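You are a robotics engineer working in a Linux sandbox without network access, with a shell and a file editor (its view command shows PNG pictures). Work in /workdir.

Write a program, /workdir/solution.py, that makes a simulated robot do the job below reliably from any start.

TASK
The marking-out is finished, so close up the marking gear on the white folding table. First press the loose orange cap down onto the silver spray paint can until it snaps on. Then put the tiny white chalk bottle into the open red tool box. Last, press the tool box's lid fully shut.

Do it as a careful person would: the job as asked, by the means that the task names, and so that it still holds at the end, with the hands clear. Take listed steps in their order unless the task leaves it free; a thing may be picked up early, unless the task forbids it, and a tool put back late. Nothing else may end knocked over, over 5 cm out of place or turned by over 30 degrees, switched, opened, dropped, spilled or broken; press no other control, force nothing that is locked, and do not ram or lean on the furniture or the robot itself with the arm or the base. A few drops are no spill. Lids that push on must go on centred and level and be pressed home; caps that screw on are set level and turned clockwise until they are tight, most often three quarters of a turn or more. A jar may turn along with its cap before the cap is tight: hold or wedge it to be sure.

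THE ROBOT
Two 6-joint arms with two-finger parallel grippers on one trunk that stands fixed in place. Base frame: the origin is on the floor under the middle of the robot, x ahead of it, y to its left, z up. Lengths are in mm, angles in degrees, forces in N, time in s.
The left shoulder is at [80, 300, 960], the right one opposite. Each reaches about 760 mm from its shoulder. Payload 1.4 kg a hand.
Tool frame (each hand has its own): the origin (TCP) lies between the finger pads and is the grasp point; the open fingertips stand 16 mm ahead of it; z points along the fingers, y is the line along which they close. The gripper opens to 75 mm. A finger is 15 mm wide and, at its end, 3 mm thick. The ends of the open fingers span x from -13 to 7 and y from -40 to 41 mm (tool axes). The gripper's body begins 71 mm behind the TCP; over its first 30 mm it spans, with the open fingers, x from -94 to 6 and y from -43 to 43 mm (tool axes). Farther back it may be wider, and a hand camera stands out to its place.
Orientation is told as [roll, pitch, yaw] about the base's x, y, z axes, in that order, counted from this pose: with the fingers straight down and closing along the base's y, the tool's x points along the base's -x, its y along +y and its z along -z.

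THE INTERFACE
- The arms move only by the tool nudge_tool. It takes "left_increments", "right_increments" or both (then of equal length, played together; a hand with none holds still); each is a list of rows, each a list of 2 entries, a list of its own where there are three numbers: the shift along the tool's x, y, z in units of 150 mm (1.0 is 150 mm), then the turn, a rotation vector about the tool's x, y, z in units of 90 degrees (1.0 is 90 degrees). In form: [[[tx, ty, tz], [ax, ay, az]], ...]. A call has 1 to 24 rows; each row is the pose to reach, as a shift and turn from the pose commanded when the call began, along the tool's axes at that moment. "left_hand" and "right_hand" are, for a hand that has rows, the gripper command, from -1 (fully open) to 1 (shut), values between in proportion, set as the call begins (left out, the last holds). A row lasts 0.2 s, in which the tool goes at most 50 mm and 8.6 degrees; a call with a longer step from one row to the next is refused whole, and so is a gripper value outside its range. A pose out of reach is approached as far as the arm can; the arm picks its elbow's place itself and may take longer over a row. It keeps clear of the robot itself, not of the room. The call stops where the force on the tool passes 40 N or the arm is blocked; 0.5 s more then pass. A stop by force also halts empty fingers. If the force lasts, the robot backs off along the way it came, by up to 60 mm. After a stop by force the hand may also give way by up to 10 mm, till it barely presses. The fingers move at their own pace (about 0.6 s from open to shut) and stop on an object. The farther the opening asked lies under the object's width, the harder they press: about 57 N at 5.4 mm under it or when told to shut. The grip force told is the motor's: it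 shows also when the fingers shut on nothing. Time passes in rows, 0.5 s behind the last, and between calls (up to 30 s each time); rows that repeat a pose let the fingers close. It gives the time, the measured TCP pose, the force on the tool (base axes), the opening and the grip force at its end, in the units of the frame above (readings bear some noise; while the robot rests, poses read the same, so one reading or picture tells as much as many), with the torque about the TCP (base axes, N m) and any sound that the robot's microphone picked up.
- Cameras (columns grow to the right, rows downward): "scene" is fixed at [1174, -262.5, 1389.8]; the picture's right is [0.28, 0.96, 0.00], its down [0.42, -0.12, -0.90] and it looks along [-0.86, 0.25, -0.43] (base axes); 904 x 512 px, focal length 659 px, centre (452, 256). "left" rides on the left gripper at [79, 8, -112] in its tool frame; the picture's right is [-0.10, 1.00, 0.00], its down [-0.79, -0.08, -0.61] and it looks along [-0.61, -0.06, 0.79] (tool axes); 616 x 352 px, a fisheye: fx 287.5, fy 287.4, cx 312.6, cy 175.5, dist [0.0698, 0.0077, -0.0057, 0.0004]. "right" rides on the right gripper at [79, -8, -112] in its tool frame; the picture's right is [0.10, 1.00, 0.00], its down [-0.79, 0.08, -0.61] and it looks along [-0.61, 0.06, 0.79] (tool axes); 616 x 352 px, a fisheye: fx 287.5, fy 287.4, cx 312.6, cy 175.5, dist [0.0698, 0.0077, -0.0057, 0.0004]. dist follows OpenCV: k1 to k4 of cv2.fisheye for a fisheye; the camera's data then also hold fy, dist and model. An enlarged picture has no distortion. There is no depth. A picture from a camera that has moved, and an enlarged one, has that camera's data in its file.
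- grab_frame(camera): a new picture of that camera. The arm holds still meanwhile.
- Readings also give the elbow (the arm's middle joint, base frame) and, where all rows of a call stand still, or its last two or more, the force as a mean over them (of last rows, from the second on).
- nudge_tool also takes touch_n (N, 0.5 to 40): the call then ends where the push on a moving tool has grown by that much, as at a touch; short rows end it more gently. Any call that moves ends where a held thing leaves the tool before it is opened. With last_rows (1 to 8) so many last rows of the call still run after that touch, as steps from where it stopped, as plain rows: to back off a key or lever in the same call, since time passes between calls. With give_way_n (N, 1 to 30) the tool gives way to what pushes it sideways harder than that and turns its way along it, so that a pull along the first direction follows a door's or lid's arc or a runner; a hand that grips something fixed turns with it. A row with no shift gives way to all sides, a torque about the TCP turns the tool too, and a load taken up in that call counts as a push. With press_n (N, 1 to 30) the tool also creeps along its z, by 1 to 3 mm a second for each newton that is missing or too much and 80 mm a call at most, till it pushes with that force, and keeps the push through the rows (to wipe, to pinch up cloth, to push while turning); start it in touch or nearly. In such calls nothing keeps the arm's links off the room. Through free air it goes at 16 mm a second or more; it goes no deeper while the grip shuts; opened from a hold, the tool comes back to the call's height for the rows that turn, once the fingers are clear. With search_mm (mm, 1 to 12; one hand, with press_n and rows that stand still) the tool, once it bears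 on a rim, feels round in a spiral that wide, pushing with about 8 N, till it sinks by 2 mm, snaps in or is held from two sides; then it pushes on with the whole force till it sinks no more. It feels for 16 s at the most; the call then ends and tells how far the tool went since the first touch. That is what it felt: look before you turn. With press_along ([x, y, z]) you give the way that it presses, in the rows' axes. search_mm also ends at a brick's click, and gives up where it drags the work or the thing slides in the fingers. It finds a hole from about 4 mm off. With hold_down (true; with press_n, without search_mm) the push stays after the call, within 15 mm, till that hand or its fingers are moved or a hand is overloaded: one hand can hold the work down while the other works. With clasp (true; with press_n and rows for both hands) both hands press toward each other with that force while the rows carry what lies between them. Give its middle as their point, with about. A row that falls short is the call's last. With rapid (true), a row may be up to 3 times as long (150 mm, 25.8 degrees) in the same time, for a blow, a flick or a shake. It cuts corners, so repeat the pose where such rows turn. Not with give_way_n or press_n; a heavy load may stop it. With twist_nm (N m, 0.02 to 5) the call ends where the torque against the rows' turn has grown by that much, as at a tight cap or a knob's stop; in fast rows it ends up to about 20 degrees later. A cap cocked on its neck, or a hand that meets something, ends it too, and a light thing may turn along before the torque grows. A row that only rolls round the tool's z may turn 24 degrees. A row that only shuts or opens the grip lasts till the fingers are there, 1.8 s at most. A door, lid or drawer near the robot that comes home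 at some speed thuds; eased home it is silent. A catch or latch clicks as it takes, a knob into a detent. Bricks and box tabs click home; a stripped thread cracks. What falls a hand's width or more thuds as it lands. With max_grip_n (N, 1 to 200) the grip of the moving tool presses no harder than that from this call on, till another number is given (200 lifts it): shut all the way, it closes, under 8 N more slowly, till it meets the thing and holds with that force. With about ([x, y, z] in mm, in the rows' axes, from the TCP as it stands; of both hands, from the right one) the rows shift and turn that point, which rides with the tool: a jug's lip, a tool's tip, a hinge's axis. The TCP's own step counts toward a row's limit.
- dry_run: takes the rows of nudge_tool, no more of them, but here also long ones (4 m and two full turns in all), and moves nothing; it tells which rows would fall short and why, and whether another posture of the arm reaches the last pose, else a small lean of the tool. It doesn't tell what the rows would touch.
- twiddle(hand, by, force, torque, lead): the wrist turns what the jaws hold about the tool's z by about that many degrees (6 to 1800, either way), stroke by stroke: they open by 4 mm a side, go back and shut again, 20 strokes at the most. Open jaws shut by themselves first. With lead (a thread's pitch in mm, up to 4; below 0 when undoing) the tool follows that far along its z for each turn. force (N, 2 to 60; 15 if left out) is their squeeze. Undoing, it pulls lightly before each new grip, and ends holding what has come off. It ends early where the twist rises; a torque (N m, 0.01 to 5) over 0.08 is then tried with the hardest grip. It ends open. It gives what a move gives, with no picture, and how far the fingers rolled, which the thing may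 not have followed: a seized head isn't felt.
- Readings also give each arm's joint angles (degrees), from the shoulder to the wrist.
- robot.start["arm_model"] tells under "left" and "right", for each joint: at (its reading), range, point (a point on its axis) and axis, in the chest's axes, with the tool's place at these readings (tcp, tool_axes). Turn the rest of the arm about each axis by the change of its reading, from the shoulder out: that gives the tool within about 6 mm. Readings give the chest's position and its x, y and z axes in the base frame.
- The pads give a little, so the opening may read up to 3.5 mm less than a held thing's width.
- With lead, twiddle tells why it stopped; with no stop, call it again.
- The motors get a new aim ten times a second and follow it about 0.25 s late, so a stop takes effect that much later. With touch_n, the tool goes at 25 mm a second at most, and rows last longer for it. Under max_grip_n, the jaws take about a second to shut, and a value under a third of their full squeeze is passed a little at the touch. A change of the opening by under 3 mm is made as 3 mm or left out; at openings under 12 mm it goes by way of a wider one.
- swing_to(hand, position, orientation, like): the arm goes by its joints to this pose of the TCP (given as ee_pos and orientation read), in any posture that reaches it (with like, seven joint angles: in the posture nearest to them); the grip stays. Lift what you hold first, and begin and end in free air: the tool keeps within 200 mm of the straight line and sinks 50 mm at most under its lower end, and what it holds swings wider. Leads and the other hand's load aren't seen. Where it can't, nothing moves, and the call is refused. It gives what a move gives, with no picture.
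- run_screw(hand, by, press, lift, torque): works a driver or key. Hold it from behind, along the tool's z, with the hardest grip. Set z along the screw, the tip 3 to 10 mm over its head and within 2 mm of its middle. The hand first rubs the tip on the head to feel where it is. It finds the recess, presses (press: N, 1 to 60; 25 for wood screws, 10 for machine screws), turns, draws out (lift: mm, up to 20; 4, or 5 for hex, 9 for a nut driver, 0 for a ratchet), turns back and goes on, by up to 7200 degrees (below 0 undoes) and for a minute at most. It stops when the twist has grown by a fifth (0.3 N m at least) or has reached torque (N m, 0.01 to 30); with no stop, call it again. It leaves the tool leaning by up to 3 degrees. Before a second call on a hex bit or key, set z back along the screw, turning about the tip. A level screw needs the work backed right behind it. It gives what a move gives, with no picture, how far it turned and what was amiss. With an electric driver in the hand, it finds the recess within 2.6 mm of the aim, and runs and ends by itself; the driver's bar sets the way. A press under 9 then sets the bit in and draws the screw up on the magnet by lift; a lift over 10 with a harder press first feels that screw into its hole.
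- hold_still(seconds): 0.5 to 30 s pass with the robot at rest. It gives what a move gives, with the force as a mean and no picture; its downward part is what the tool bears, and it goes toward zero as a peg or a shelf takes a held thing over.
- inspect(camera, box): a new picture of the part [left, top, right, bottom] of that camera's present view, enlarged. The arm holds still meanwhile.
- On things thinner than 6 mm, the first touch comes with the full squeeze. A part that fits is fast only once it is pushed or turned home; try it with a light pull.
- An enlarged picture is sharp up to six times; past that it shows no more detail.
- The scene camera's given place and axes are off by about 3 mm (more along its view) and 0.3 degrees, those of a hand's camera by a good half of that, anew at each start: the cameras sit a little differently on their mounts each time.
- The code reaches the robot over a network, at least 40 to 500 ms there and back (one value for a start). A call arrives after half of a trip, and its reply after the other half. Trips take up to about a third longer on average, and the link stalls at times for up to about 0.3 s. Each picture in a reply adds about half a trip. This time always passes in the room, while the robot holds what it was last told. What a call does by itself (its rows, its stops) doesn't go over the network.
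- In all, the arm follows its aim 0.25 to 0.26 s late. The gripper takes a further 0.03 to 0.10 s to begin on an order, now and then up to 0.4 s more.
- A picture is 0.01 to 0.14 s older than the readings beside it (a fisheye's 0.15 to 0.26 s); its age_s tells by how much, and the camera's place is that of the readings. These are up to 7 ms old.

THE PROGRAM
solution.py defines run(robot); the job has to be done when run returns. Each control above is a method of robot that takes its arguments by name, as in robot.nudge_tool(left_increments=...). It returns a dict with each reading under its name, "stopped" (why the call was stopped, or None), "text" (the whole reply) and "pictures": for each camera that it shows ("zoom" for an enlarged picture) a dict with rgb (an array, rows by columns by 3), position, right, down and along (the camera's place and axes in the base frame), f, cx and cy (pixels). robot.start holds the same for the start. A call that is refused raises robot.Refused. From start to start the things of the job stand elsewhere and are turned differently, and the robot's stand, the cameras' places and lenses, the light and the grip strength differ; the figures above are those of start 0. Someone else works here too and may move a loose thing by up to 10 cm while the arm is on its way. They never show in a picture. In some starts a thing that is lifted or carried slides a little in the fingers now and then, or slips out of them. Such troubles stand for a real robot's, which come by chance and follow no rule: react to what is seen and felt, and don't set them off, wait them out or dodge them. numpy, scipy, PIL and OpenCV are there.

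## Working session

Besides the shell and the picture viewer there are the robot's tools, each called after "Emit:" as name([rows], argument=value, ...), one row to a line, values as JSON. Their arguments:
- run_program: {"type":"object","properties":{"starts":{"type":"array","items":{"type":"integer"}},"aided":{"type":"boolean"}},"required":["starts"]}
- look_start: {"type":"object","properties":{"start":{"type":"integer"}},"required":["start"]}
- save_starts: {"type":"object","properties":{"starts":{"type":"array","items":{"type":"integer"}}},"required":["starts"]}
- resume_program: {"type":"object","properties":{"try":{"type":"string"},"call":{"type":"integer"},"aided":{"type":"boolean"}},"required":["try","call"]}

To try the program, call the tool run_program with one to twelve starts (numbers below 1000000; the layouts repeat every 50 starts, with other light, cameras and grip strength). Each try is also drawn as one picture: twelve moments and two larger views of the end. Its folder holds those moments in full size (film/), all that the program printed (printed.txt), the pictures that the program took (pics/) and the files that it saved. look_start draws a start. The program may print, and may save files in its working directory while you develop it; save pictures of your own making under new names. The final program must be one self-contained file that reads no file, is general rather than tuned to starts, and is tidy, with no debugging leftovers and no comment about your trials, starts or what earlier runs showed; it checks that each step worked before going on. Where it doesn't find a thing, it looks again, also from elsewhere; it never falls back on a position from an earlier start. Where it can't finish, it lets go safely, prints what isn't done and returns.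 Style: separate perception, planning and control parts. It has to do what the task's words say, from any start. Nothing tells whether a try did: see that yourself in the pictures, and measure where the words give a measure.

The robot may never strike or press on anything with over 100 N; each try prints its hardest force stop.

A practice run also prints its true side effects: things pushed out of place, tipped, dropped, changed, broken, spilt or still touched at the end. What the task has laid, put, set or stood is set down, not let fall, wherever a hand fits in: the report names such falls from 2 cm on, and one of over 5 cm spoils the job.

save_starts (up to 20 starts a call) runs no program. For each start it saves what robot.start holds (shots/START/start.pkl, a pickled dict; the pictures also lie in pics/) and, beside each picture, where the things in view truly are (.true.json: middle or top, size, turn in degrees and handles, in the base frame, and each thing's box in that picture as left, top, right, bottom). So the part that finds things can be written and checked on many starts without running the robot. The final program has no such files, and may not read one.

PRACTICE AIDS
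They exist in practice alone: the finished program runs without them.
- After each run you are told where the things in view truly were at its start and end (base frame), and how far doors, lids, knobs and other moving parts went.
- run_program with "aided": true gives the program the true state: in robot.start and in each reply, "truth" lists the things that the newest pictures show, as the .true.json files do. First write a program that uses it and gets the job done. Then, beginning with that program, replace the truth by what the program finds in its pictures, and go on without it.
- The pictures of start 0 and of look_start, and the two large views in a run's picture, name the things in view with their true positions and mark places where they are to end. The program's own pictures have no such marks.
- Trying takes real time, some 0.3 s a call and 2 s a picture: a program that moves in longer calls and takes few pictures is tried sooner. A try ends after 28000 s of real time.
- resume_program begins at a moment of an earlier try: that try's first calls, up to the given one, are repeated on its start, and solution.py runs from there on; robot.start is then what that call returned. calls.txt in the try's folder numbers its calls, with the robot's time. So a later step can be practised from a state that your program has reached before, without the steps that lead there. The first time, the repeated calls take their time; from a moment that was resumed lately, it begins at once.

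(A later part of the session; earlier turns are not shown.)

```bash
cd /workdir && cat src/30_perception.py
```

```text
# =============================================================================================
# Perception
# =============================================================================================

COLOUR_WEIGHT = 0.25
LEAST_CLEARNESS = 0.28  # evidence for a thing, per share of it in sight
BOX_ZONE = np.array([380.0, -300]), np.array([800.0, 260])
HELD_DOUBT = np.eye(5) * 5.0 ** 2
WIDE = (25, 20, 15, 11, 8, 6, 4, 3, 2, 1.5)
NARROW = (8, 6, 4, 3, 2, 2, 1.5, 1.5)


class Calibration:
    """A running estimate of the errors that put a camera elsewhere than stated; they drift between views."""

    def __init__(self, doubts, drifts):
        self.errors = np.zeros(len(doubts))
        self.doubt = self.first_doubt = variances(doubts)
        self.drift = variances(drifts)

    def learn(self, view):
        self.errors, self.doubt = view.state.copy(), view.doubt_left + self.drift


def variances(deviations):
    return np.diag(np.square(deviations, dtype=float))


class View:
    """A picture with its camera. Its state is the errors of its calibration, as far as this picture shows them.

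    motion is what the known errors do to the camera's stated pose; modes tell how a change in each error
    shifts it further, and turns it about the pivot. Screens are the solids of the hand that carries the
    camera, and balls stand for the arms.
    """

    def __init__(self, picture, calibration, motion, pivot, modes, screens=(), balls=np.zeros((0, 4))):
        self.image = cv2.GaussianBlur(picture["rgb"].astype(np.float32), (0, 0), 0.7)
        self.size = np.array(self.image.shape[1::-1])
        self.focal = np.array([picture["f"], picture.get("fy", picture["f"])])
        self.centre = np.array([picture["cx"], picture["cy"]]) - 0.5
        self.fisheye = picture["dist"] if picture.get("model") == "fisheye" else None
        axes = Rotation.from_matrix(np.array([picture[k] for k in ("right", "down", "along")]).T).as_matrix()
        self.assumed = motion @ frame(picture["position"], axes)
        self.calibration, self.pivot, self.modes = calibration, pivot, modes
        self.own_screens, self.balls = screens, balls
        self.expected, self.state = calibration.errors, calibration.errors.copy()
        self.doubt = self.doubt_left = calibration.doubt
        self.fields = {}

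    def correction(self, state=None):
        twist = self.modes @ ((self.state if state is None else state) - self.expected)
        return frame(twist[:3]) @ turned_about(self.pivot, twist[3:])

    @property
    def surprise(self):
        """The squared number of standard deviations by which the state is off what was expected."""
        return (self.state - self.expected) @ np.linalg.solve(self.doubt, self.state - self.expected)

    @property
    def pose(self):
        return self.correction() @ self.assumed

    @property
    def eye(self):
        return self.pose[:3, 3]

    def pixels(self, points):
        local = carry(inverse(self.pose), points)
        if self.fisheye is None:
            return local[..., :2] / np.maximum(local[..., 2:], 1e-3) * self.focal + self.centre
        angle = np.minimum(np.arctan2(np.linalg.norm(local[..., :2], axis=-1), local[..., 2]), 1.5)
        bent = angle * np.polyval([*self.fisheye[::-1], 1], angle ** 2)
        return unit(local[..., :2]) * bent[..., None] * self.focal + self.centre

    def rays(self, pixels):
        flat = (np.asarray(pixels, float) - self.centre) / self.focal
        if self.fisheye is None:
            return unit(np.c_[flat, np.ones(len(flat))]) @ self.pose[:3, :3].T
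        angle = bent = np.linalg.norm(flat, axis=1)
        for _ in range(8):
            angle = bent / np.polyval([*self.fisheye[::-1], 1], angle ** 2)
        return np.c_[unit(flat) * np.sin(angle)[:, None], np.cos(angle)] @ self.pose[:3, :3].T

    def holds(self, pixels, border=3):
        inside = ((pixels >= border) & (pixels < self.size - 1 - border)).all(axis=-1)
        if self.fisheye is not None:
            inside &= np.linalg.norm((pixels - self.centre) / self.focal, axis=-1) < 1.1
        return inside

    def hidden(self, points, screens=(), slack=3.0):
        """Which points are behind the robot's own parts or behind the given placed solids."""
        eye = self.eye
        sight, centres = points - eye, self.balls[:, :3] - eye
        along = np.clip(unit(sight) @ centres.T, 0, None)
        covered = ((centres ** 2).sum(axis=1) - along ** 2 < (self.balls[:, 3] + slack) ** 2) & (
            along < np.linalg.norm(sight, axis=1, keepdims=True))
        return covered.any(axis=1) | behind(eye, points, self.hand_screens() + list(screens), slack)

    def hand_screens(self):
        return [(self.correction() @ pose, solid) for pose, solid in self.own_screens]

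    def clear(self):
        """The mask of pixels that show the room and not the robot's own hand."""
        coarse = np.stack(np.meshgrid(*(np.arange(1.5, side, 4) for side in self.size)), axis=-1)
        pixels = coarse.reshape(-1, 2)
        clear = self.holds(pixels) & ~behind(self.eye, self.eye + 500 * self.rays(pixels), self.hand_screens(), 3)
        return cv2.resize(clear.reshape(coarse.shape[:2]).astype(np.float32), tuple(self.size.tolist()))

    def field(self, tint, blur):
        """Where a tint falls off, as vectors; for ANY, how edges run, as vectors of twice their angle."""
        key = (*tint, blur)
        if key not in self.fields:
            right, down = (cv2.Sobel(self.image, cv2.CV_32F, *order) / 4 for order in ((1, 0), (0, 1)))
            if np.any(tint):
                field = -np.dstack([right @ tint, down @ tint])
                field /= np.linalg.norm(field, axis=2, keepdims=True) + 10
            else:
                field = np.dstack([(right ** 2 - down ** 2).mean(axis=2), 2 * (right * down).mean(axis=2)])
                field /= (right ** 2 + down ** 2).mean(axis=2, keepdims=True) + 25
            self.fields[key] = cv2.GaussianBlur((field * self.clear[..., None]).astype(np.float32), (0, 0), blur)
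        return self.fields[key]

    def shade(self, test):
        """The mask of pixels that pass a colour test."""
        if test not in self.fields:
            self.fields[test] = test(*self.image.transpose(2, 0, 1)) * self.clear
        return self.fields[test]


def behind(eye, points, screens, slack):
    hidden = np.zeros(len(points), bool)
    for pose, solid in screens:
        back = inverse(pose)
        hidden |= solid.hides(carry(back, eye), carry(back, points), slack)
    return hidden


def sample(image, pixels, border=cv2.BORDER_REPLICATE):
    return cv2.remap(image, np.ascontiguousarray(pixels, np.float32), None, cv2.INTER_LINEAR, borderMode=border)


class Contour:
    """The edges of a thing that a view should show: points, outward normals and tints."""

    def __init__(self, view, thing, others=(), spacing=3.0, clip=True):
        links, eye = thing.links(), view.eye
        step = max(spacing * np.linalg.norm(thing.foot + 60 * UP - eye) / view.focal[0], 0.8)
        pieces = []
        for link, shape, tint in thing.marks:
            points, normals = shape.outline(carry(inverse(links[link]), eye), step)
            pieces.append(np.c_[carry(links[link], points), normals @ links[link][:3, :3].T,
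                                np.tile(np.r_[tint, link], (len(points), 1))])
        rows = np.vstack(pieces)
        rows = rows[~behind(eye, rows[:, :3], thing.screens(), -0.4)]
        self.whole = len(rows)
        if clip:
            rows = rows[view.holds(view.pixels(rows[:, :3]))]
            screens = [screen for other in others if other is not thing for screen in other.obstacles()]
            rows = rows[~view.hidden(rows[:, :3], screens)]
        self.points, self.normals, self.tints, self.link = rows[:, :3], rows[:, 3:6], rows[:, 6:9], rows[:, 9]
        self.pixels = view.pixels(self.points)
        sight = unit(self.points - eye)
        along = unit(view.pixels(self.points + 0.1 * np.cross(self.normals, sight)) - self.pixels)
        outward = view.pixels(self.points + 0.1 * self.normals) - self.pixels
        across = along[:, ::-1] * [1, -1]
        gain = (across * outward).sum(axis=1) / 0.1
        self.across, self.gain = across * np.sign(gain)[:, None], np.abs(gain)

    def __len__(self):
        return len(self.points)

    def match(self, view, reach):
        """For each point the offset in pixels to the likeliest edge within reach, and that edge's strength."""
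        steps = np.arange(-np.ceil(reach) - 2, np.ceil(reach) + 2.1, 0.5)
        line = self.pixels[:, None] + steps[:, None] * self.across[:, None]
        side = (self.across[:, ::-1] * [1.2, -1.2])[:, None]
        colours = sum(sample(view.image, line + k * side) for k in (-1, 0, 1)) / 3
        fall = colours[:, :-2] - colours[:, 2:]
        tinted = self.tints.any(axis=1)[:, None]
        strength = np.where(tinted, np.einsum("nsc,nc->ns", fall, self.tints), np.sqrt((fall ** 2).mean(axis=2)))
        before, here, after = strength[:, :-2], strength[:, 1:-1], strength[:, 2:]
        peak = (here >= before) & (here > after) & (here > 1.5)
        offsets = steps[2:-2] + 0.25 * (after - before) / np.maximum(2 * here - before - after, 1e-6) * peak
        merit = peak * here / (np.abs(here) + 12) * np.exp(-0.5 * (offsets / (0.7 * reach)) ** 2)
        best = np.arange(len(self)), merit.argmax(axis=1)
        return offsets[best], np.where(peak[best], here[best], 0.0)

    def likeness(self, view, pixels, blur):
        """How well the picture's edges agree with this contour at each of many sets of pixels."""
        total = np.zeros(len(pixels))
        for tint in np.unique(self.tints, axis=0):
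            mine = (self.tints == tint).all(axis=1)
            right, down = self.across[mine].T
            wanted = np.c_[right, down] if tint.any() else np.c_[right ** 2 - down ** 2, 2 * right * down]
            seen = sample(view.field(tint, blur), pixels[:, mine], cv2.BORDER_CONSTANT)
            total += seen.reshape(len(pixels), -1) @ wanted.ravel()
        return total / max(len(self), 1)


def point_rates(body, links_of, contour, free):
    """How fast each contour point moves across its edge, in pixels per unit of each free part of the state."""
    rates = np.zeros((len(contour), len(free)))
    backs = [inverse(link) for link in links_of(body.state)]
    for column, index in enumerate(free):
        for number, link in enumerate(links_of(body.state + 0.01 * (np.arange(len(body.state)) == index))):
            mine = (contour.link == number) | (len(backs) == 1)
            moved = carry(link @ backs[number], contour.points[mine]) - contour.points[mine]
            rates[mine, column] = (moved * contour.normals[mine]).sum(axis=1) * contour.gain[mine] / 0.01
    return rates


def adjust(views, things, doubts, others=(), reaches=NARROW):
    """Move views and things until the things' contours lie on the pictures' edges.

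    doubts maps each view or thing that may move to the covariance of its expected state.
    """
    free = {body: np.flatnonzero(np.diag(doubt)) for body, doubt in doubts.items()}
    ends = np.cumsum([len(indices) for indices in free.values()])
    columns = {body: slice(end - len(free[body]), end) for body, end in zip(free, ends)}
    normal = prior = np.linalg.inv(linalg.block_diag(*(doubts[body][np.ix_(free[body], free[body])] for body in free)))
    first = np.concatenate([body.expected[free[body]] for body in free])
    for reach in reaches:
        rates, offsets, trust = [], [], []
        for view, thing in itertools.product(views, things):
            contour = Contour(view, thing, [*things, *others])
            if len(contour) < 6:
                continue
            offset, strength = contour.match(view, reach)
            rate = np.zeros((len(contour), ends[-1]))
            if thing in free:
                rate[:, columns[thing]] = point_rates(thing, thing.links, contour, free[thing])
            if view in free:
                rate[:, columns[view]] = -point_rates(view, lambda s: [view.correction(s)], contour, free[view])
            rates.append(rate)
            offsets.append(offset)
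            trust.append(strength / (strength + 6) / max(1.0, len(contour) / 150))
        if not rates:
            break
        rates, offsets, trust = np.vstack(rates), np.concatenate(offsets), np.concatenate(trust)
        drift = np.concatenate([body.state[free[body]] for body in free]) - first
        step, scale = np.zeros(ends[-1]), reach
        for _ in range(4):
            weight = trust / (1 + ((offsets - rates @ step) / scale) ** 2) ** 2 / (0.7 + 0.3 * reach) ** 2
            normal = rates.T @ (weight[:, None] * rates) + prior
            step = np.linalg.solve(normal, rates.T @ (weight * offsets) - prior @ drift)
            scale = max(0.7 * scale, 0.8)
        for body in free:
            body.state[free[body]] += step[columns[body]]
    for view in free.keys() & views:
        view.doubt_left = np.linalg.inv(normal)[columns[view], columns[view]]


def colouring(view, thing, shifts=np.zeros((1, 3))):
    """The share of a thing's patches that have their colour, for each shift of the thing."""
    links = thing.links()
    seen = [sample(view.shade(test), view.pixels(carry(links[link], points) + shifts[:, None]), cv2.BORDER_CONSTANT)
            for link, points, test in thing.patches]
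    return np.hstack(seen).mean(axis=1) if seen else np.zeros(len(shifts))


def evidence(view, thing, others=()):
    """How strongly a view shows the thing where it is thought to be, and how much of it should be in sight.

    The first is about 0 where nothing like the thing is, and grows in proportion to the second.
    """
    contour = Contour(view, thing, others)
    if len(contour) < 6:
        return 0.0, 0.0
    in_sight = len(contour) / contour.whole
    edges = contour.likeness(view, contour.pixels[None], 0.8)[0] * in_sight
    return float(edges + COLOUR_WEIGHT * min(colouring(view, thing)[0], in_sight)), in_sight


def agreement(view, things, others=()):
    """The evidence for all the things per share of them in sight; 0 where next to nothing of them is."""
    found, in_sight = np.sum([evidence(view, thing, [*things, *others]) for thing in things], axis=0)
    return found / max(in_sight, 0.3)


def hollowness(view, cap, end, others):
    """Positive if the end of the cap at that height lies in its own shade, as the open one does; 0 if out of sight."""
    face = carry(cap.pose, np.vstack([circle(radius, end, radius) for radius in (8, 16, 24)]))
    wall = carry(cap.pose, circle(CAP_RADIUS, abs(end - 12), 24))
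    facing = unit(view.eye - face.mean(axis=0)) @ unit(face.mean(axis=0) - cap.middle)
    wall = wall[(unit(wall - wall.mean(axis=0)) * unit(view.eye - wall)).sum(axis=1) > 0.25]
    screens = [screen for other in others if other is not cap for screen in other.obstacles()]
    face, wall = (view.pixels(points[~view.hidden(points, screens)]) for points in (face, wall))
    face, wall = face[view.holds(face)], wall[view.holds(wall)]
    if facing < 0.2 or len(face) < 25 or len(wall) < 3:
        return 0.0
    face, wall = (sample(view.image, pixels[None])[0].sum(axis=1) for pixels in (face, wall))
    least_if_flat = 0.57 + 0.2 * abs(cap.axis[2])
    return facing * np.clip(least_if_flat - np.percentile(face, 25) / np.percentile(wall, 80), -0.2, 0.2)


def support(views, things, others=()):
    """How well views bear out the things, less what they had to be bent for it."""
    return sum(sum(evidence(view, thing, [*things, *others])[0] for thing in things) - 0.004 * view.surprise
               for view in views)


def register(view, things, others=(), tries=4):
    """Align a view with things in known places. If they fit badly, try all errors that the wrist may have."""
    def refined(state, doubt, reaches):
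        view.state, view.doubt = state, doubt
        adjust([view], things, {view: doubt}, others, reaches)
        return support([view], things, others), view.state, doubt

    fits = [refined(view.state.copy(), view.doubt, WIDE)]
    if view.own_screens and agreement(view, things, others) < 0.45:
        view.state = view.expected
        changes = lattice(*[(-9, 9, 15)] * 3) @ np.eye(len(view.state))[3:6]
        shifts, turns = np.split(changes @ view.modes.T, 2, axis=1)
        merits = np.zeros(len(changes))
        for thing in things:
            contour = Contour(view, thing, [*things, *others], spacing=8.0)
            if len(contour) >= 6:
                points = (contour.points - view.pivot - shifts[:, None]) @ rotation(turns) + view.pivot
                merits += contour.likeness(view, view.pixels(points), 3.0) * len(contour) / contour.whole
        peaks = np.flatnonzero(merits == ndimage.maximum_filter(merits.reshape(15, 15, 15), 3).ravel())
        for peak in peaks[np.argsort(-merits[peaks])][:tries]:
            merit, *fit = refined(view.expected + changes[peak], view.calibration.first_doubt, WIDE[3:])
            fits.append((merit - 0.15, *fit))
    _, view.state, view.doubt = max(fits, key=lambda fit: fit[0])


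def square_grid(low, high, step):
    counts = np.ceil((np.asarray(high) - low) / step).astype(int)
    spans = [a + (np.arange(n) + 0.5) * (b - a) / n for a, b, n in zip(low, high, counts)]
    return np.array(list(itertools.product(*spans))), (np.asarray(high) - low) / counts


def sweep(view, thing, low, high, blur):
    """Slide a thing over a part of the table. Returns rows of (merit, state), the best of each cell."""
    thing, rows = copy.deepcopy(thing), []
    distance = max(view.eye[2] - TABLE_Z, np.linalg.norm(np.clip(view.eye[:2], low, high) - view.eye[:2]))
    centres, cell = square_grid(low, high, 0.22 * distance)
    for thing.state[:2] in centres:
        pixel = np.linalg.norm(thing.foot - view.eye) / view.focal[0]
        contour = Contour(view, thing, spacing=max(3.0, thing.height / pixel / 25), clip=False)
        if len(contour) < 6 or not view.holds(contour.pixels).any():
            continue
        shifts = np.pad(square_grid(-cell / 2, cell / 2, 1.5 * blur * pixel)[0], ((0, 0), (0, 1)))
        merit = contour.likeness(view, view.pixels(contour.points + shifts[:, None]), blur)
        merit += COLOUR_WEIGHT * colouring(view, thing, shifts)
        rows.append(np.r_[merit.max(), thing.state[:2] + shifts[merit.argmax(), :2], thing.state[2:]])
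    return rows


def find(guesses, sources, views, zone, known, blur=1.5, tries=5, reaches=NARROW):
    """Search a zone of the table in the source views for a thing in any of the guessed attitudes.

    Returns the candidate that all views bear out best, and leaves them aligned with it and the known things.
    """
    candidates = []
    for view in sources:
        rows = [row for guess in guesses for row in sweep(view, guess, *zone, blur)]
        candidates += [row[1:] for row in sorted(rows, key=lambda row: -row[0])[:tries]]
    before = [view.state for view in views]
    most, best, after = -np.inf, None, before
    for candidate in candidates:
        thing = copy.copy(guesses[0])
        thing.state = candidate
        for view, state in zip(views, before):
            view.state = state.copy()
        doubts = {thing: variances(thing.freedom), **{view: view.doubt for view in views}}
        adjust(views, [thing, *known], doubts, reaches=reaches)
        merit = support(views, [thing, *known])
        if merit > most and (isinstance(thing, ToolBox) or thing.perched or thing.room(thing.pose, known) > -6):
            most, best, after = merit, thing, [view.state for view in views]
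    for view, state in zip(views, after):
        view.state = state
    return best


class Scene:
    """What is known of the things, kept up to date from views. Lost ones are not where they were last seen."""

    def __init__(self):
        self.box, self.cap, self.can, self.bottle = self.things = ToolBox(0, 0, 0), Cap(0, 0), Can(0, 0), Bottle(0, 0)
        self.lost, self.fallen = set(self.things), set()
        self.held = self.held_from = None
        self.homes = {}

    def join_cap_and_can(self):
        self.can = CappedCan(*self.can.foot[:2])
        self.things = self.box, self.can, self.bottle

    def forget(self, *things):
        self.things = tuple(thing for thing in self.things if thing not in things)
        self.lost.difference_update(things)

    def take(self, thing):
        self.held, self.held_from = thing, thing.pose
        self.homes.setdefault(thing.name, thing.foot)

    def lose(self, thing):
        self.lost.add(thing)
        self.fallen.add(thing)

    def home(self, thing):
        """Where a thing stood before the robot first took it."""
        return self.homes.get(thing.name, thing.foot)

    def standing(self):
        return [thing for thing in self.things if thing not in self.lost and thing is not self.held]

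    def carried(self):
        return [] if self.held is None else [self.held]

    def zone(self):
        """The part of the table where the small things may be; wider if one may have rolled away."""
        x, y = self.box.state[:2]
        side = BOX_HALF_WIDTH + 200 * bool(self.fallen)
        return np.array([165.0, y - side - 60]), np.array([x + BOX_HALF_DEPTH, y + side + 220])

    def sightings(self, thing, views):
        """For each view the evidence for a thing, and the share of it that should be in sight."""
        return np.array([evidence(view, thing, self.standing() + self.carried()) for view in views])

    def accept(self, thing, found, views):
        """Take over what a search has found, if the views together bear it out."""
        DBG("found", thing, found, views, self)
        shown, in_sight = self.sightings(found, views).sum(axis=0) if found else (0, 0)
        if shown > LEAST_CLEARNESS * max(in_sight, 1.2):
            thing.state = found.state
            self.lost.discard(thing)

    def seek(self, thing, views):
        """Search the table for a lost thing. One that has fallen may lie on its side, the cap also on the can."""
        if thing is self.cap and thing in self.fallen:
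            tilts = np.vstack([[0, 0, 0], circle(25, 0, 6)])
            guesses = [Cap(0, 0).put(frame((TABLE_Z + CAN_SHOULDER + 8) * UP, rotation(tilt))) for tilt in tilts]
            self.search(thing, views, guesses, (self.can.foot[:2] - 25, self.can.foot[:2] + 25))
        if thing in self.lost:
            guesses = [type(thing)(0, 0), *(thing.lying() if thing in self.fallen else [])]
            self.search(thing, views, guesses, self.zone())

    def orient_cap(self, views):
        """Tell the cap's open end from its closed one, which its outline does not."""
        cap, things = self.cap, self.standing()
        votes = [hollowness(view, cap, CAP_HEIGHT, things) - hollowness(view, cap, 0, things) for view in views]
        DBG("hollow", np.round(votes, 2).tolist())
        if cap in things and sum(votes) > 0:
            cap.put(cap.pose @ frame(CAP_HEIGHT * UP, rotation([180, 0, 0])))

    def search(self, thing, views, guesses, zone):
        """Search a zone for a lost thing in any of the guessed attitudes. The first view is the fixed camera's."""
        if thing is self.box:
            guesses = [ToolBox(0, 0, heading, thing.angle) for heading in range(0, 360, 12)]
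            self.accept(thing, find(guesses, views[:1], views, BOX_ZONE, self.standing(), 3.0, 14, WIDE), views)
        else:
            self.accept(thing, find(guesses, views, views, zone, self.standing()), views)
        if thing not in self.lost:
            self.align(views, 5.0)

    def doubts(self, views, play):
        """Freedom for the views, and of about play mm for the standing things."""
        return {**{thing: variances(thing.freedom * play / 15) for thing in self.standing()},
                **{view: view.doubt for view in views}}

    def align(self, views, play):
        """Fit the views to the standing things, and then both together."""
        for view in views if self.standing() else ():
            register(view, self.standing(), self.carried())
        if self.standing():
            adjust(views, self.standing(), self.doubts(views, play), self.carried())

    def update(self, views, play):
        """Align new views, and check that they show each thing in its place. Returns those that are not there."""
        places = {thing: thing.foot for thing in self.standing()}
        self.align(views, play)
        for thing in places:
            DBG("check", thing, thing, views, self)
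            shown, in_sight = self.sightings(thing, views).T
            sizes = [view.focal[0] * (thing.height + 2 * thing.radius) / np.linalg.norm(thing.foot - view.eye)
                     for view in views]
            if np.any((np.array(sizes) > 62) & (in_sight > 0.5) & (shown < 0.5 * LEAST_CLEARNESS * in_sight)):
                self.seek_nearby(thing, views, np.any(shown > LEAST_CLEARNESS * np.maximum(in_sight, 0.4)))
        return [thing for thing, place in places.items() if thing in self.lost or np.linalg.norm(thing.foot - place) > 12]

    def seek_nearby(self, thing, views, seen):
        """Seek a thing anew round its place. If a view has seen it there, another place must be clearly better."""
        merit, place = support(views, self.standing(), self.carried()), thing.foot[:2]
        states = {body: body.state.copy() for body in [*views, *self.standing()]}
        self.lost.add(thing)
        for view in views:
            view.state = view.expected.copy()
        self.align(views, 0.0)
        self.search(thing, views, [thing], (place - 120, place + 120))
        if seen and (thing in self.lost or support(views, self.standing(), self.carried()) < merit + 0.15):
            self.lost.discard(thing)
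            for body, state in states.items():
                body.state = state
        if thing in self.lost and thing is not self.box:
            self.lose(thing)

    def measure_lid(self, views):
        """Find the lid's angle anew."""
        def shown(angle):
            self.box.angle = angle
            return sum(evidence(view, self.box)[0] for view in views)

        self.box.angle = max(np.linspace(0, LID_OPEN, 36), key=shown)
        adjust(views, self.standing(), {**self.doubts(views, 0), self.box: variances([6, 6, 2, 6])}, reaches=WIDE[2:])
        DBG("lid", self.box.state)

    def measure_held(self, own, views):
        """Fit the held thing, which may have slid in the fingers, in its hand's view, and then in all views.

        Returns whether its hand's view shows it clearly.
        """
        fits = [copy.deepcopy(self.held) for _ in range(3)]
        for thing, reaches in zip(fits, (NARROW, WIDE[2:], (36, 28) + WIDE)):
            adjust([own], [thing], {thing: HELD_DOUBT}, reaches=reaches)
        best = max(fits, key=lambda thing: evidence(own, thing)[0])
        DBG("held", self.held, best, [own], self)
        found, in_sight = evidence(own, best)
        if in_sight < 0.45 or found < LEAST_CLEARNESS * in_sight:
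            return False
        self.held.state = best.state
        adjust(views, [*self.standing(), self.held], {self.held: HELD_DOUBT, **self.doubts(views, 3.0)}, reaches=WIDE[2:])
        DBG("joint", self.held, self.held, views, self)
        return True


def working_window(view, scene):
    """The part of a picture, as left, top, right and bottom, that shows the box and the table before it."""
    low, high = scene.zone()
    corners = lattice((low[0], high[0], 2), (low[1], high[1] - 100, 2), (TABLE_Z, TABLE_Z + CAN_HEIGHT, 2))
    links = scene.box.links()
    corners = np.vstack([corners, *(carry(links[link], solid.corners) for link, solid in scene.box.hulls)])
    pixels = view.pixels(corners)
    return np.clip([pixels.min(axis=0) - 12, pixels.max(axis=0) + 12], 0, view.size).astype(int).ravel().tolist()
```

```bash
cd /workdir && cat src/40_planning.py
```

```text
# =============================================================================================
# Planning
# =============================================================================================

TRAVEL_GAPS, NARROW_GAP = (22.0, 12.0, 6.0), 18.0
LIFT = 25.0
CAP_HOVER, CAPPING_ROOM = 54.0, 8.0
GOOD, HOPELESS = 20.0, -200.0  # merits of a plan: one that needs no bettering, and below which it cannot be done
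CLUTTER_HEIGHT = 280.0
LINE_OF_SIGHT = unit(np.array([-79.0, 0, 112]))  # from a hand's camera to its fingertips, in the tool frame
JOINT_STIFFNESS = np.array([80.0, 80, 80, 10, 10, 10])  # N m per radian
TABLE = Solid.block((100, 1500), (-1500, 1500), (TABLE_Z - 300, TABLE_Z))
TRUNK_FRONT = 168.0
TRUNK = [Solid.block((-60, TRUNK_FRONT), (-460, 460), (772, 867)), Solid.block((-75, -20), (-28, 28), (849, 1700)),
         *(Solid(np.vstack([circle(52, 849, 12), circle(52, 1005, 12)]) + [80, y, 0]) for y in (-300, 300))]

# How to take a thing: where along its axis, how far short of that axis, the opening and the force;
# and how far back and up the hand goes when it has let go.
Grip = collections.namedtuple("Grip", "height shallow opening force back up")
# How to work the lid: poses while it is gripped, then, opened to release, poses that lower it and leave.
LidPlan = collections.namedtuple("LidPlan", "opening force gripped release loose")


class Arm:
    """Kinematics of one arm, for many postures at once."""

    def __init__(self, model, chest):
        self.moving = [i for i, axis in enumerate(model["axis"]) if np.any(axis)]
        self.home = np.array(model["at"])[self.moving]
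        self.points = carry(chest, np.array(model["point"])[self.moving])
        self.axes = unit(np.array(model["axis"])[self.moving] @ chest[:3, :3].T)
        self.tool = chest @ frame(model["tcp"], Rotation.from_matrix(np.array(model["tool_axes"]).T).as_matrix())
        self.limits = np.array(model["range"])[self.moving] + [7, -7]
        self.limits[2, 0] = 24  # the elbow stays short of its stretched-out singularity
        self.limits[4] += [10, -10]

    def calibrated(self, errors):
        """The arm as it truly is, given the errors in its six joints' readings and in its place."""
        arm = copy.copy(self)
        arm.home, arm.points, arm.tool = self.home - errors[:6], self.points + errors[6:], shifted(self.tool, errors[6:])
        return arm

    def modes(self, posture):
        """How the tool shifts (mm) and turns (degrees) with each of those errors."""
        rates = self.rates(self.motions(posture), self.poses(posture)[:, :3, 3])[0] * np.repeat([np.pi / 180, 1], 3)
        return np.c_[rates.T, np.eye(6, 3)]

    def motions(self, postures):
        """How each link has moved from the home posture: an array of postures by links by 4 x 4."""
        postures = np.atleast_2d(postures)
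        motion, motions = np.eye(4), []
        for joint, (point, axis) in enumerate(zip(self.points, self.axes)):
            step = np.tile(np.eye(4), (len(postures), 1, 1))
            step[:, :3, :3] = rotation(np.outer(postures[:, joint] - self.home[joint], axis))
            step[:, :3, 3] = point - step[:, :3, :3] @ point
            motion = motion @ step
            motions.append(motion)
        return np.stack(motions, axis=1)

    def poses(self, postures):
        return self.motions(postures)[:, -1] @ self.tool

    def rates(self, motions, places):
        """For each posture and joint, the shift of a place on the hand and its turn, per radian."""
        axes = np.einsum("njab,jb->nja", motions[..., :3, :3], self.axes)
        points = np.einsum("njab,jb->nja", motions[..., :3, :3], self.points) + motions[..., :3, 3]
        return np.concatenate([np.cross(axes, places[:, None] - points), axes], axis=2)

    def give(self, postures, places, force):
        """The degrees by which the soft joints yield while the hand pushes with a force at a place."""
        levers = self.rates(self.motions(postures), np.atleast_2d(places))[..., :3] / 1000
        return np.degrees(levers @ force / JOINT_STIFFNESS)

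    def solve(self, poses, seed=None):
        """Postures for tool poses, and by how much each falls short of its pose: 0 if it reaches it."""
        poses = np.reshape(poses, (-1, 4, 4))
        postures = np.zeros((len(poses), 6)) + ([0, 10, 100, 40, 90, 0] if seed is None else seed)
        if seed is None:
            turn = bearing((poses[:, :3, 3] - self.points[0]).T) - bearing(self.points[3] - self.points[0])
            postures[:, 0] = self.home[0] + turn * self.axes[0, 2]
        for _ in range(25):
            motions = self.motions(postures)
            now = motions[:, -1] @ self.tool
            miss = np.c_[poses[:, :3, 3] - now[:, :3, 3],
                         3 * rotation_vector(poses[:, :3, :3] @ now[:, :3, :3].transpose(0, 2, 1))]
            if np.abs(miss).max() < 0.05:
                break
            rates = self.rates(motions, now[:, :3, 3]) * np.repeat([np.pi / 180, 3], 3)
            step = np.linalg.solve(rates @ rates.transpose(0, 2, 1) + 0.02 * np.eye(6), rates @ miss[..., None])[..., 0]
            step *= np.minimum(1, 25 / (np.abs(step).max(axis=1, keepdims=True) + 1e-9))
            postures = np.clip(postures + step, *self.limits.T)
        return postures, np.maximum(np.abs(miss).max(axis=1) - 0.5, 0)

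    def slack(self, postures):
        """Degrees left before the nearest joint limit; those of a stretched elbow give little way and count less."""
        return np.minimum((postures - self.limits[:, 0]) * [1, 1, 0.4, 1, 1, 1], self.limits[:, 1] - postures).min(axis=-1)

    def limbs(self):
        """Balls (x, y, z, radius) that fill the links before the hand, at the home posture, by link."""
        shoulder, elbow, wrist = self.points[1:4]
        knee = elbow + 58 * unit(np.cross(wrist - elbow, self.axes[2])) + 14 * unit(wrist - elbow)
        return {1: np.c_[np.linspace(shoulder, elbow, 7)[4:], np.full(3, 44.0)],
                2: np.c_[np.linspace(knee, wrist, 10), [46, 40, 37, 35, 35, 35, 35, 36, 40, 44]]}


def hand_balls(opening):
    """Balls (x, y, z, radius) that fill the hand, in the tool frame."""
    balls = []
    for side in (-1, 1):
        for z, rear, radius in ((13, -6, 2.5), (6, -11, 3), (-2, -18, 4), (-11, -27, 5.5), (-22, -36, 7),
                                (-35, -48, 9), (-49, -62, 11), (-61, -84, 12)):
            balls += [(x, side * (opening / 2 + radius), z, radius)
                      for x in np.linspace(rear, 7 - radius, 2 + int(-rear / (radius + 5)))]
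    balls += [(x, y, -80, 20) for x in (-76, -44, -12) for y in (-27, 0, 27)]
    balls += [(-44, 0, z, 32) for z in (-115, -140, -165, -190, -212)]
    balls += [(-84, 0, -104, 15), (-95, 0, -168, 36), (-116, 0, -168, 36), (-110, 0, -185, 25)]
    balls += [(x, 0, -113, 9) for x in (-5, 10, 25, 40, 55)] + [(82, y, -115, 18) for y in (-8, 8)]
    return np.array(balls, float)


def clutter(box):
    """Places beside and behind the box that the cameras have not checked: the arms keep out of them."""
    x, y = box.state[:2]
    height = (TABLE_Z, TABLE_Z + CLUTTER_HEIGHT)
    return [Solid.block((x - 280, 1500), (-1500, y - BOX_HALF_WIDTH - 95), height),
            Solid.block((x - 50, 1500), (y + BOX_HALF_WIDTH + 170, 1500), height),
            Solid.block((x + BOX_HALF_DEPTH + 30, 1500), (-1500, 1500), (TABLE_Z, TABLE_Z + BOX_HEIGHT))]


def unsurveyed(box):
    """Where the can may stand as long as it has not been found."""
    return Solid.block((165, box.state[0] - BOX_HALF_DEPTH - 10), (-400, 450), (TABLE_Z, TABLE_Z + CAN_HEIGHT))


def arm_balls(hand, posture):
    """The larger balls of an arm at a posture, in the base frame."""
    space = Space(hand.arm, hand_balls(hand.opening), [])
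    return np.c_[space.centres(posture)[0], space.radii][space.radii >= 9]


class Space:
    """The room that one arm, with its load, has among placed solids and the other arm's balls."""

    def __init__(self, arm, hand, solids, balls=None):
        self.arm, self.others = arm, balls
        self.parts = {**arm.limbs(), 5: np.c_[carry(arm.tool, hand[:, :3]), hand[:, 3]]}
        self.radii = np.concatenate([part[:, 3] for part in self.parts.values()])
        self.planes = [(solid.planes @ inverse(pose)).astype(np.float32) for pose, solid in solids]
        self.random = np.random.default_rng(0)

    def centres(self, postures):
        motions = self.arm.motions(postures)
        return np.concatenate([part[:, :3] @ motions[:, link, :3, :3].transpose(0, 2, 1) + motions[:, link, None, :3, 3]
                               for link, part in self.parts.items()], axis=1)

    def gaps(self, postures):
        """For each posture the least distance to anything."""
        centres = self.centres(postures)
        return np.concatenate([self.ball_gaps(centres[first:first + 40]).min(axis=1)
                               for first in range(0, len(centres), 40)])

    def ball_gaps(self, centres):
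        flat = np.ascontiguousarray(centres.reshape(-1, 3).T, np.float32)
        nearest = np.full(flat.shape[1], 200.0, np.float32)
        for planes in self.planes:
            nearest = np.minimum(nearest, (planes[:, :3] @ flat + planes[:, 3:]).max(axis=0))
        if self.others is not None:
            places = self.others[:, :3].astype(np.float32)
            squares = (places ** 2).sum(axis=1)[:, None] - 2 * places @ flat + (flat ** 2).sum(axis=0)
            nearest = np.minimum(nearest, (np.sqrt(np.abs(squares)) - self.others[:, 3:] - 15).min(axis=0))
        return nearest.reshape(len(centres), -1) - self.radii

    def line(self, one, other, spacing=8.0):
        """Postures from one to the other, so close together that no ball moves farther than the spacing."""
        centres = self.centres(np.linspace(one, other, 4))
        length = np.linalg.norm(np.diff(centres, axis=0), axis=2).max(axis=1).sum()
        return np.linspace(one, other, 2 + int(length / spacing))

    def route(self, start, goal, gap, rounds=1200):
        """Corner postures of a free way, or None. Near a tight start or goal less room is asked for."""
        ends = self.centres([start, goal])
        end_gaps = self.gaps([start, goal])[:, None] - 1.5

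        def free_part(one, other):
            postures = self.line(one, other)
            for first in range(0, len(postures), 12):
                centres = self.centres(postures[first:first + 12])
                asked = (end_gaps + 0.15 * np.linalg.norm(centres[:, None] - ends, axis=3)).min(axis=1)
                blocked = (self.ball_gaps(centres) < np.minimum(asked, gap)).any(axis=1)
                if blocked.any():
                    return postures[:first + blocked.argmax()]
            return postures

        def joins(one, other):
            part = free_part(one, other)
            return len(part) > 0 and np.allclose(part[-1], other)

        def grow(tree, target):
            way = min(tree, key=lambda w: np.linalg.norm((w[-1] - target) * [2, 2, 1.5, 1, 0.7, 0.5]))
            part = free_part(way[-1], target)
            if len(part) < 3:
                return None
            tree.append(way + [part[-1]])
            return tree[-1]

        if joins(start, goal):
            return [start, goal]
        trees = [[start]], [[goal]]
        for attempt in range(rounds):
            near, far = trees[attempt % 2], trees[1 - attempt % 2]
            out = grow(near, self.somewhere_near(near[self.random.integers(len(near))][-1]))
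            back = out and grow(far, out[-1])
            if back and np.allclose(back[-1], out[-1]):
                way = out + back[-2::-1]
                return self.straightened(way[::-1] if attempt % 2 else way, joins)
        return None

    def somewhere_near(self, posture):
        """A posture picked at random: the joints turned, or the tool moved, mostly upward."""
        size = self.random.choice([0.1, 0.3, 1.0])
        if self.random.random() < 0.5:
            return np.clip(posture + size * self.random.normal(0, [10, 15, 20, 30, 20, 20]), *self.arm.limits.T)
        pose = self.arm.poses(posture)[0]
        pose = frame(pose[:3, 3] + size * self.random.normal([-10, 0, 70], 70),
                     rotation(size * self.random.normal(0, 15, 3)) @ pose[:3, :3])
        return self.arm.solve(pose, posture)[0][0]

    @staticmethod
    def straightened(way, joins):
        """Drop the corners that are not needed and pull the others in."""
        for share in (1, 0.5, 1, 0.3):
            i = 1
            while i < len(way) - 1:
                inner = way[i] + share * ((way[i - 1] + way[i + 1]) / 2 - way[i])
                if joins(way[i - 1], inner) and joins(inner, way[i + 1]):
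                    way[i:i + 1] = [] if share == 1 else [inner]
                    i -= share == 1
                i += 1
        return way


def backed(pose, distance):
    return pose @ frame([0, 0, -distance])


def raised(pose, height):
    return shifted(pose, height * UP)


def retreated(pose, grip):
    return raised(backed(pose, grip.back), grip.up)


def bettered(rate, options, play, rounds=12):
    """The best merit and option: of those given, and, until one is good, of ever closer variants of the best."""
    random = np.random.default_rng(0)
    for share in 0.8 ** np.arange(rounds):
        merits = rate(options)
        best = options[np.argsort(-merits)[:12]]
        if merits.max() > GOOD:
            break
        options = np.vstack([best, np.repeat(best, 10, axis=0) + random.normal(0, share * play, (10 * len(best), len(play)))])
    return merits.max(), best[0]


class Goals:
    """Poses at which a thing may be set down, lowered from the hover height and spun by so many degrees at most.

    Those in which it stands upright are preferred by the given merit. The arm needs the least gap there.
    """

    play = np.array([0, 6.0])

    def __init__(self, poses, hover=LIFT, spin=180, upright=0, least_gap=3.0):
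        self.poses = np.reshape(poses, (-1, 4, 4))
        self.hover, self.spin, self.upright, self.least_gap = hover, spin, upright, least_gap

    def options(self):
        """Rows that each stand for a way to set the thing down: a pose's number, and a spin about its axis."""
        spins = [spin for spin in range(-180, 180, 15) if abs(spin) <= self.spin]
        options = list(itertools.product(range(len(self.poses)), spins))
        return np.pad(np.array(options, float).reshape(-1, 2), ((0, 0), (0, len(self.play) - 2)))

    def chosen(self, options):
        """The thing's pose for each of the options, and what that costs in merit."""
        poses = self.poses[options[:, 0].astype(int)]
        poses[:, :3, :3] = poses[:, :3, :3] @ rotation(np.outer(np.clip(options[:, 1], -self.spin, self.spin), UP))
        return poses, self.upright * (1 - poses[:, 2, 2])


class BoxFloor(Goals):
    """Anywhere on the box's floor. Where room is short, the thing may be let go leaning, or a little above it."""

    play = np.array([0, 8.0, 18, 18, 6, 6, 7])
< truncated lines 295-371 >
...esent=True), self.hand.posture
        postures, misses = space.arm.solve(goal)
        for gap in () if misses[0] else TRAVEL_GAPS:
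            corners = space.route(start, postures[0], gap)
            if corners:
                postures = np.vstack([space.line(a, b, 20)[1:] for a, b in zip(corners, corners[1:])])
                roomy = np.flatnonzero(space.gaps(postures) > NARROW_GAP)
                return np.split(space.arm.poses(postures), [roomy[-1] + 1 if len(roomy) else len(postures)])
        return None

    def rise(self):
        """A pose above all that stands on the table, reached in a straight line; None if the box is in the way."""
        start = self.hand.pose
        space = self.space(present=True, wary=False)
        height = max(TABLE_Z + CAN_HEIGHT + 65 - start[2, 3], 0)
        across = np.cross(start[:3, 3] - self.hand.arm.points[0], UP)
        ends = [raised(frame(start[:3, 3], rotation(lean * unit(across)) @ start[:3, :3]), height)
                for lean in range(0, 50, 10)]
        tracks = [[between(start, end, share) for share in np.linspace(0.2, 1, 5)] for end in ends]
        merits = self.rated([space] * 5, tracks, min(space.gaps(self.hand.posture)[0] - 2, 15)) - 2 * np.arange(len(ends))
        return ends[merits.argmax()] if merits.max() > HOPELESS else None

    def lift(self):
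        """The pose in which the hand has a gripped thing off the table: straight up, or drawn back from an overhang."""
        start, backs = self.hand.pose, np.arange(0, 40, 12)
        ends = np.array([raised(backed(start, back), LIFT - back / 4 + back * start[2, 2]) for back in backs])
        return ends[self.rated([self.space(present=True)], ends[:, None]).argmax()]

    def lookout(self, points, weights):
        """The pose from which the hand's camera sees most of the weighted points, and how well it sees each."""
        places = lattice((200, 480, 5), (self.side * 140, self.side * 320, 3), (1010, 1110, 3))
        poses = np.array([aimed(place, -self.side * turn, lean)
                          for place in places for turn in (0, 25, 50) for lean in (5, 20, 35)])
        space = self.space(present=True)
        postures, misses = space.arm.solve(poses)
        poses = poses[(misses == 0) & (space.gaps(postures) > 35)]
        screens = [part for thing in self.scene.standing() for part in thing.obstacles()]
        camera, tool = self.hand.first_view, self.hand.first_pose
        sights = []
        for pose in poses:
            eye = carry(pose @ inverse(tool), camera.assumed[:3, 3])
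            clear = sample(camera.clear, camera.pixels(carry(tool @ inverse(pose), points))[None], cv2.BORDER_CONSTANT)
            nearness = np.minimum(1, 380 / np.linalg.norm(points - eye, axis=1))
            sights.append(clear[0] * nearness * ~behind(eye, points, screens, 0))
        if not sights:
            return None, 0 * weights
        best = np.argmax(np.array(sights) @ weights)
        return poses[best], sights[best]

    def softness(self, poses):
        """What poses lose where a joint would yield too far under a push downward."""
        postures = self.hand.arm.solve(poses)[0]
        return np.maximum(np.abs(self.hand.arm.give(postures, poses[:, :3, 3], -15 * UP)).max(axis=1) - 12, 0)

    def awkwardness(self, poses):
        """What poses lose for an unsuitable lean, for pointing across the arm, and for a steep view of the work."""
        outward = unit((poses[:, :3, 3] - self.hand.arm.points[0]) * [1, 1, 0])
        lean = np.degrees(np.arccos(np.clip(-poses[:, 2, 2], -1, 1)))
        sight = np.degrees(np.arccos(np.clip(-poses[:, 2, :3] @ LINE_OF_SIGHT, -1, 1)))
        return (0.12 * np.abs(lean - 25) + 4 * np.abs((poses[:, :3, 1] * outward).sum(axis=1))
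                + 0.25 * np.maximum(50 - sight, 0))

    def picks(self, thing, grip):
        """Merits and poses of grasps round a thing's axis: the best for each span of leans, best first."""
        first = bearing(thing.axis) if thing.on_its_side else 0.0
        spins, leans = first + np.arange(0, 360, 5), np.arange(-180, 180, 5)
        poses = (np.array([thing.pose @ frame(axes=rotation(spin * UP)) for spin in spins])[:, None]
                 @ [backed(aimed(grip.height * UP, 0, lean), grip.shallow) for lean in leans]).reshape(-1, 4, 4)
        leans, poses = np.tile(leans // 10, len(spins))[handy(poses)], poses[handy(poses)]
        tracks = np.stack([poses, backed(poses, 35), backed(poses, 70)], axis=1)
        merits = self.rated([self.space(self.others(thing), grip.opening)] * 3, tracks) - self.awkwardness(poses)
        order = np.argsort(-merits)
        return [(merits[i], poses[i]) for i in order[np.sort(np.unique(leans[order], return_index=True)[1])]]

    def place(self, thing, grip, grasp, goals):
        """The merit, tool pose and goal of the best way to lower a thing, held with a grasp, and let go of it."""
        spaces = [self.space(self.others(thing), grip.opening)] * 4
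        least_gap = goals.least_gap - 3 * (thing is self.scene.held)  # a plan leaves a margin for the grasp's error

        def rate(options):
            resting, costs = goals.chosen(options)
            poses = resting @ inverse(grasp)
            tracks = [poses, raised(poses, goals.hover / 2), raised(poses, goals.hover), retreated(poses, grip)]
            merits = self.rated(spaces, np.stack(tracks, axis=1), least_gap) - self.awkwardness(poses) - costs
            return merits - self.softness(poses) if goals.hover == CAP_HOVER else merits

        options = goals.options()
        options = options[handy(goals.chosen(options)[0] @ inverse(grasp))]
        if not len(options):
            return HOPELESS, None, None
        merit, option = bettered(rate, options, goals.play)
        goal = goals.chosen(option[None])[0][0]
        return merit, goal @ inverse(grasp), goal

    def transfer(self, thing, grip, goals):
        """The merit, grip and grasp pose of the best way to take a thing to one of the goals."""
        best = HOPELESS, grip, None
        for merit, pose in self.picks(thing, grip):
            if merit > best[0]:
                merits = merit, self.place(thing, grip, inverse(pose) @ thing.pose, goals)[0]
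                merit = min(merits) - 0.3 * max(GOOD - max(merits), 0)
                best = (merit, grip, pose) if merit > best[0] else best
        return best

    def box_at(self, angle):
        return ToolBox(*self.scene.box.state[:3], angle)

    def lid_spaces(self, angles, opening):
        """Spaces for a hand that works the lid: without the lid, and at the last angle without the box."""
        box = self.box_at(0)
        box.hulls = [(link, solid) for link, solid in box.hulls if link == 0]
        others = self.others(self.scene.box)
        with_body, without = self.space([*others, box], opening), self.space(others, opening)
        return [with_body if angle > 20 else without for angle in angles]

    def pinch_lid(self):
        """Pinch a side wall of the lid, draw it past its balance, and lower it as it leans on the inner finger.

        At first the hand turns ahead of the lid, so that the pinch helps and the box is not dragged along.
        """
        heading = self.scene.box.state[2]
        held, leaning = (LID_OPEN, 93, 81, 69, 58), (50, 38, 26, 15, 6)
        lids = {angle: self.box_at(angle).links()[1] for angle in held + leaning}
        options = list(itertools.product((-1, 1), (-6, 0, 6), (60, 68, 76, 84), (90, 98), (-20, 0, 20), (55, 65, 75)))
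        tracks = []
        for side, turn, first, middle, last_turn, last in options:
            wall = side * (BOX_HALF_WIDTH - 3)
            track = [aimed(carry(lids[angle], [50 - LID_LENGTH, wall, 0]), heading + turn,
                           np.interp(angle, (58, 81, LID_OPEN), (90, middle, first))) for angle in held]
            for angle in leaning:
                share = np.interp(angle, (leaning[-1], leaning[0]), (1, 0))
                from_tip = np.interp(angle, (6, 40, 58), (13, 31, 38))
                lip = carry(lids[angle], [-LID_LENGTH, wall, 0])
                track.append(aimed(lip, heading + turn + share * (last_turn - turn), 87 + share * (last - 87))
                             @ frame([8 + 0.84 * from_tip, 0, from_tip - 16]))
            tracks.append([backed(track[0], 60), *track, shifted(track[-1], rotation([0, 0, heading]) @ [-38, 0, 0])])
        merits = self.rated(self.lid_spaces([LID_OPEN, *held, *leaning, 0], 40), tracks, 6.0)
        merits -= [abs(turn) + 0.4 * max(30 + first - middle, 0) + 0.1 * abs(last_turn) + 0.2 * (75 - last)
                   for _, turn, first, middle, last_turn, last in options]
        track = tracks[merits.argmax()]
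        return merits.max(), LidPlan(40, 2.5, track[1:2 + len(held)], 25, track[2 + len(held):])

    def take_handle(self):
        """Take the lid by its handle and lead it down."""
        heading = self.scene.box.state[2] + 180
        angles = (LID_OPEN, 92, 79, 66, 53, 40, 27, 15, 4)
        lids = [self.box_at(angle).links()[1] for angle in angles]
        options = list(itertools.product((-40, 0, 40), (-90, 90), (-20, 0, 20), (70, 80, 90, 100), (15, 25, 35, 45)))
        tracks = []
        for along, roll, slant, first, last in options:
            leans = np.interp(angles, (0, 50, LID_OPEN), (last, max(50, last + 10), first))
            track = [backed(aimed(carry(lid, HANDLE + [0, along, 0]), heading, lean, roll)
                            @ frame(axes=rotation([0, slant, 0])), 8) for lid, lean in zip(lids, leans)]
            tracks.append([backed(track[0], 50), *track, backed(track[-1], 40)])
        merits = self.rated(self.lid_spaces([LID_OPEN, *angles, 0], 45), tracks, 6.0)
        merits -= [0.15 * abs(slant) + 0.2 * (LID_OPEN - first + last) for _, _, slant, first, last in options]
        track = tracks[merits.argmax()]
        return merits.max(), LidPlan(45, 8.0, track[1:-1], 45, track[-1:])

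    def press(self, points, under):
        """The merit and pose for bearing with shut fingertips on one of the points, the first ones preferred."""
        outward = bearing(np.mean(points, axis=0) - self.hand.arm.points[0])
        options = list(itertools.product(range(len(points)), (-40, 0, 40), (15, 25, 35, 45, 55)))
        poses = np.array([aimed(points[i], outward + turn, lean) @ frame(-FINGERTIP) for i, turn, lean in options])
        spaces = [self.space(self.others(*under), 0), self.space(opening=0)]
        merits = self.rated(spaces, np.stack([poses, raised(poses, 35)], axis=1), 8.0)
        merits -= self.awkwardness(poses) + self.softness(poses) + [0.5 * i for i, _, _ in options]
        return merits.max(), poses[merits.argmax()]


def handy(poses):
    """Which tool poses close their fingers about level, and do not come from below."""
    slants = np.abs(poses[:, 2, 1])
    return (poses[:, 2, 2] < 0.1) & (slants < slants.min(initial=1) + 0.15)


def grips_for(thing):
    """The ways to take a thing, the surest first."""
    if isinstance(thing, Bottle):
        return ([Grip(36, 9, 55, 15, 44, 0)] if thing.on_its_side else
                [Grip(42, 0, 55, 15, 44, 0), Grip(67, 3, 44, 15, 0, LIFT)])
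    return [Grip(38 if isinstance(thing, Cap) else 135, 0, FULL_OPENING, 40, 60, 0)]


def seat(can):
    """The pose of the cap when it is home on the can."""
    return raised(can.pose, CAN_SHOULDER)


def sits_true(cap, can):
    """Whether the cap lies on the can so level and centred that it need only be pressed."""
    return np.linalg.norm(cap.foot - seat(can)[:3, 3]) < 10 and np.linalg.norm(cap.axis - UP) < 0.12


def free_room(thing, others):
    """The room that an upright thing has from the others and from the robot's trunk."""
    return min(thing.room(thing.pose, others), thing.foot[0] - TRUNK_FRONT - thing.radius)


def capping_room(scene, can):
    """The room that the cap has on its way down onto the can."""
    return min(scene.cap.room(raised(seat(can), height), [scene.box]) for height in (0, CAP_HOVER))


def can_spots(scene):
    """The roomiest places for capping the can, among those nearest to where it stood."""
    others = [thing for thing in scene.standing() if thing is not scene.can]
    for distance in (38, 75, 110):
        cans = [Can(*(scene.home(scene.can) + shift)[:2]) for shift in circle(distance, 0, 16)]
        cans = [can for can in cans if free_room(can, others) > 10 and capping_room(scene, can) > CAPPING_ROOM + 4]
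        if cans:
            break
    return Goals([can.pose for can in sorted(cans, key=lambda can: -capping_room(scene, can))[:3]], spin=10)


def home_spots(scene, thing):
    """Places at and close round where a thing stood."""
    places = np.vstack([[0, 0, 0], circle(20, 0, 6)]) + scene.home(thing)
    return Goals([type(thing)(*place[:2]).pose for place in places], spin=10)


def former_spot(scene):
    """Where the held thing was taken from, however narrow it is there."""
    return Goals(scene.held_from, spin=10, least_gap=-12.0)


def table_spots(scene, thing):
    """The roomiest places for the cap or the bottle near where it stood: upright, or else on its side."""
    kind, others = type(thing), [other for other in scene.standing() if other is not thing]
    places = np.vstack([[0, 0, 0], circle(50, 0, 8), circle(110, 0, 12)]) + scene.home(thing) * [1, 1, 0]
    places = sorted(places, key=lambda place: -min(free_room(kind(*place[:2]), others), 75))
    poses = [one.pose for one in [kind(0, 0), *kind.lying()]]
    return Goals([shifted(pose, place - pose[:3, 2] * [1, 1, 0] * thing.height / 2)
                  for place in places[:2] for pose in poses], upright=50)


def search_points(scene):
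    """Places where a small thing may be, each weighted by how much it matters to see it."""
    low, high = scene.zone()
    points = lattice((low[0], high[0], 11), (low[1], high[1], 14), (TABLE_Z + 35, TABLE_Z + 35, 1))
    x, y = scene.box.state[:2]
    weights = np.where(points[:, 0] < x - BOX_HALF_DEPTH, 1.0, 0.25) * np.exp(-((points[:, 1] - y - 60) / 310) ** 2)
    for thing in scene.lost & scene.fallen:
        weights += 3 * np.exp(-(((points - thing.foot)[:, :2] / 170) ** 2).sum(axis=1))
    return points, weights


def lid_spots(box):
    """Places on the shut lid to press on, far from the hinge first."""
    lid = ToolBox(*box.state[:3], 0).links()[1]
    return carry(lid, [(x, y, LID_DEPTH) for x in (-180, -140) for y in (-60, 60, -130, 130) if x < -150 or abs(y) > 99]
                 + [(-100, y, LID_DEPTH) for y in (-140, 140)])


def holding(pose, grasp, goal):
    """The tool pose nearest to the given one that has a thing, held with this grasp, on the goal's foot and axis."""
    axis, wanted = (pose @ grasp)[:3, 2], goal[:3, 2]
    swing = np.cross(axis, wanted)
    axes = rotation(unit(swing) * np.degrees(np.arctan2(np.linalg.norm(swing), axis @ wanted))) @ pose[:3, :3]
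    return frame(goal[:3, 3] - axes @ grasp[:3, 3], axes)
```

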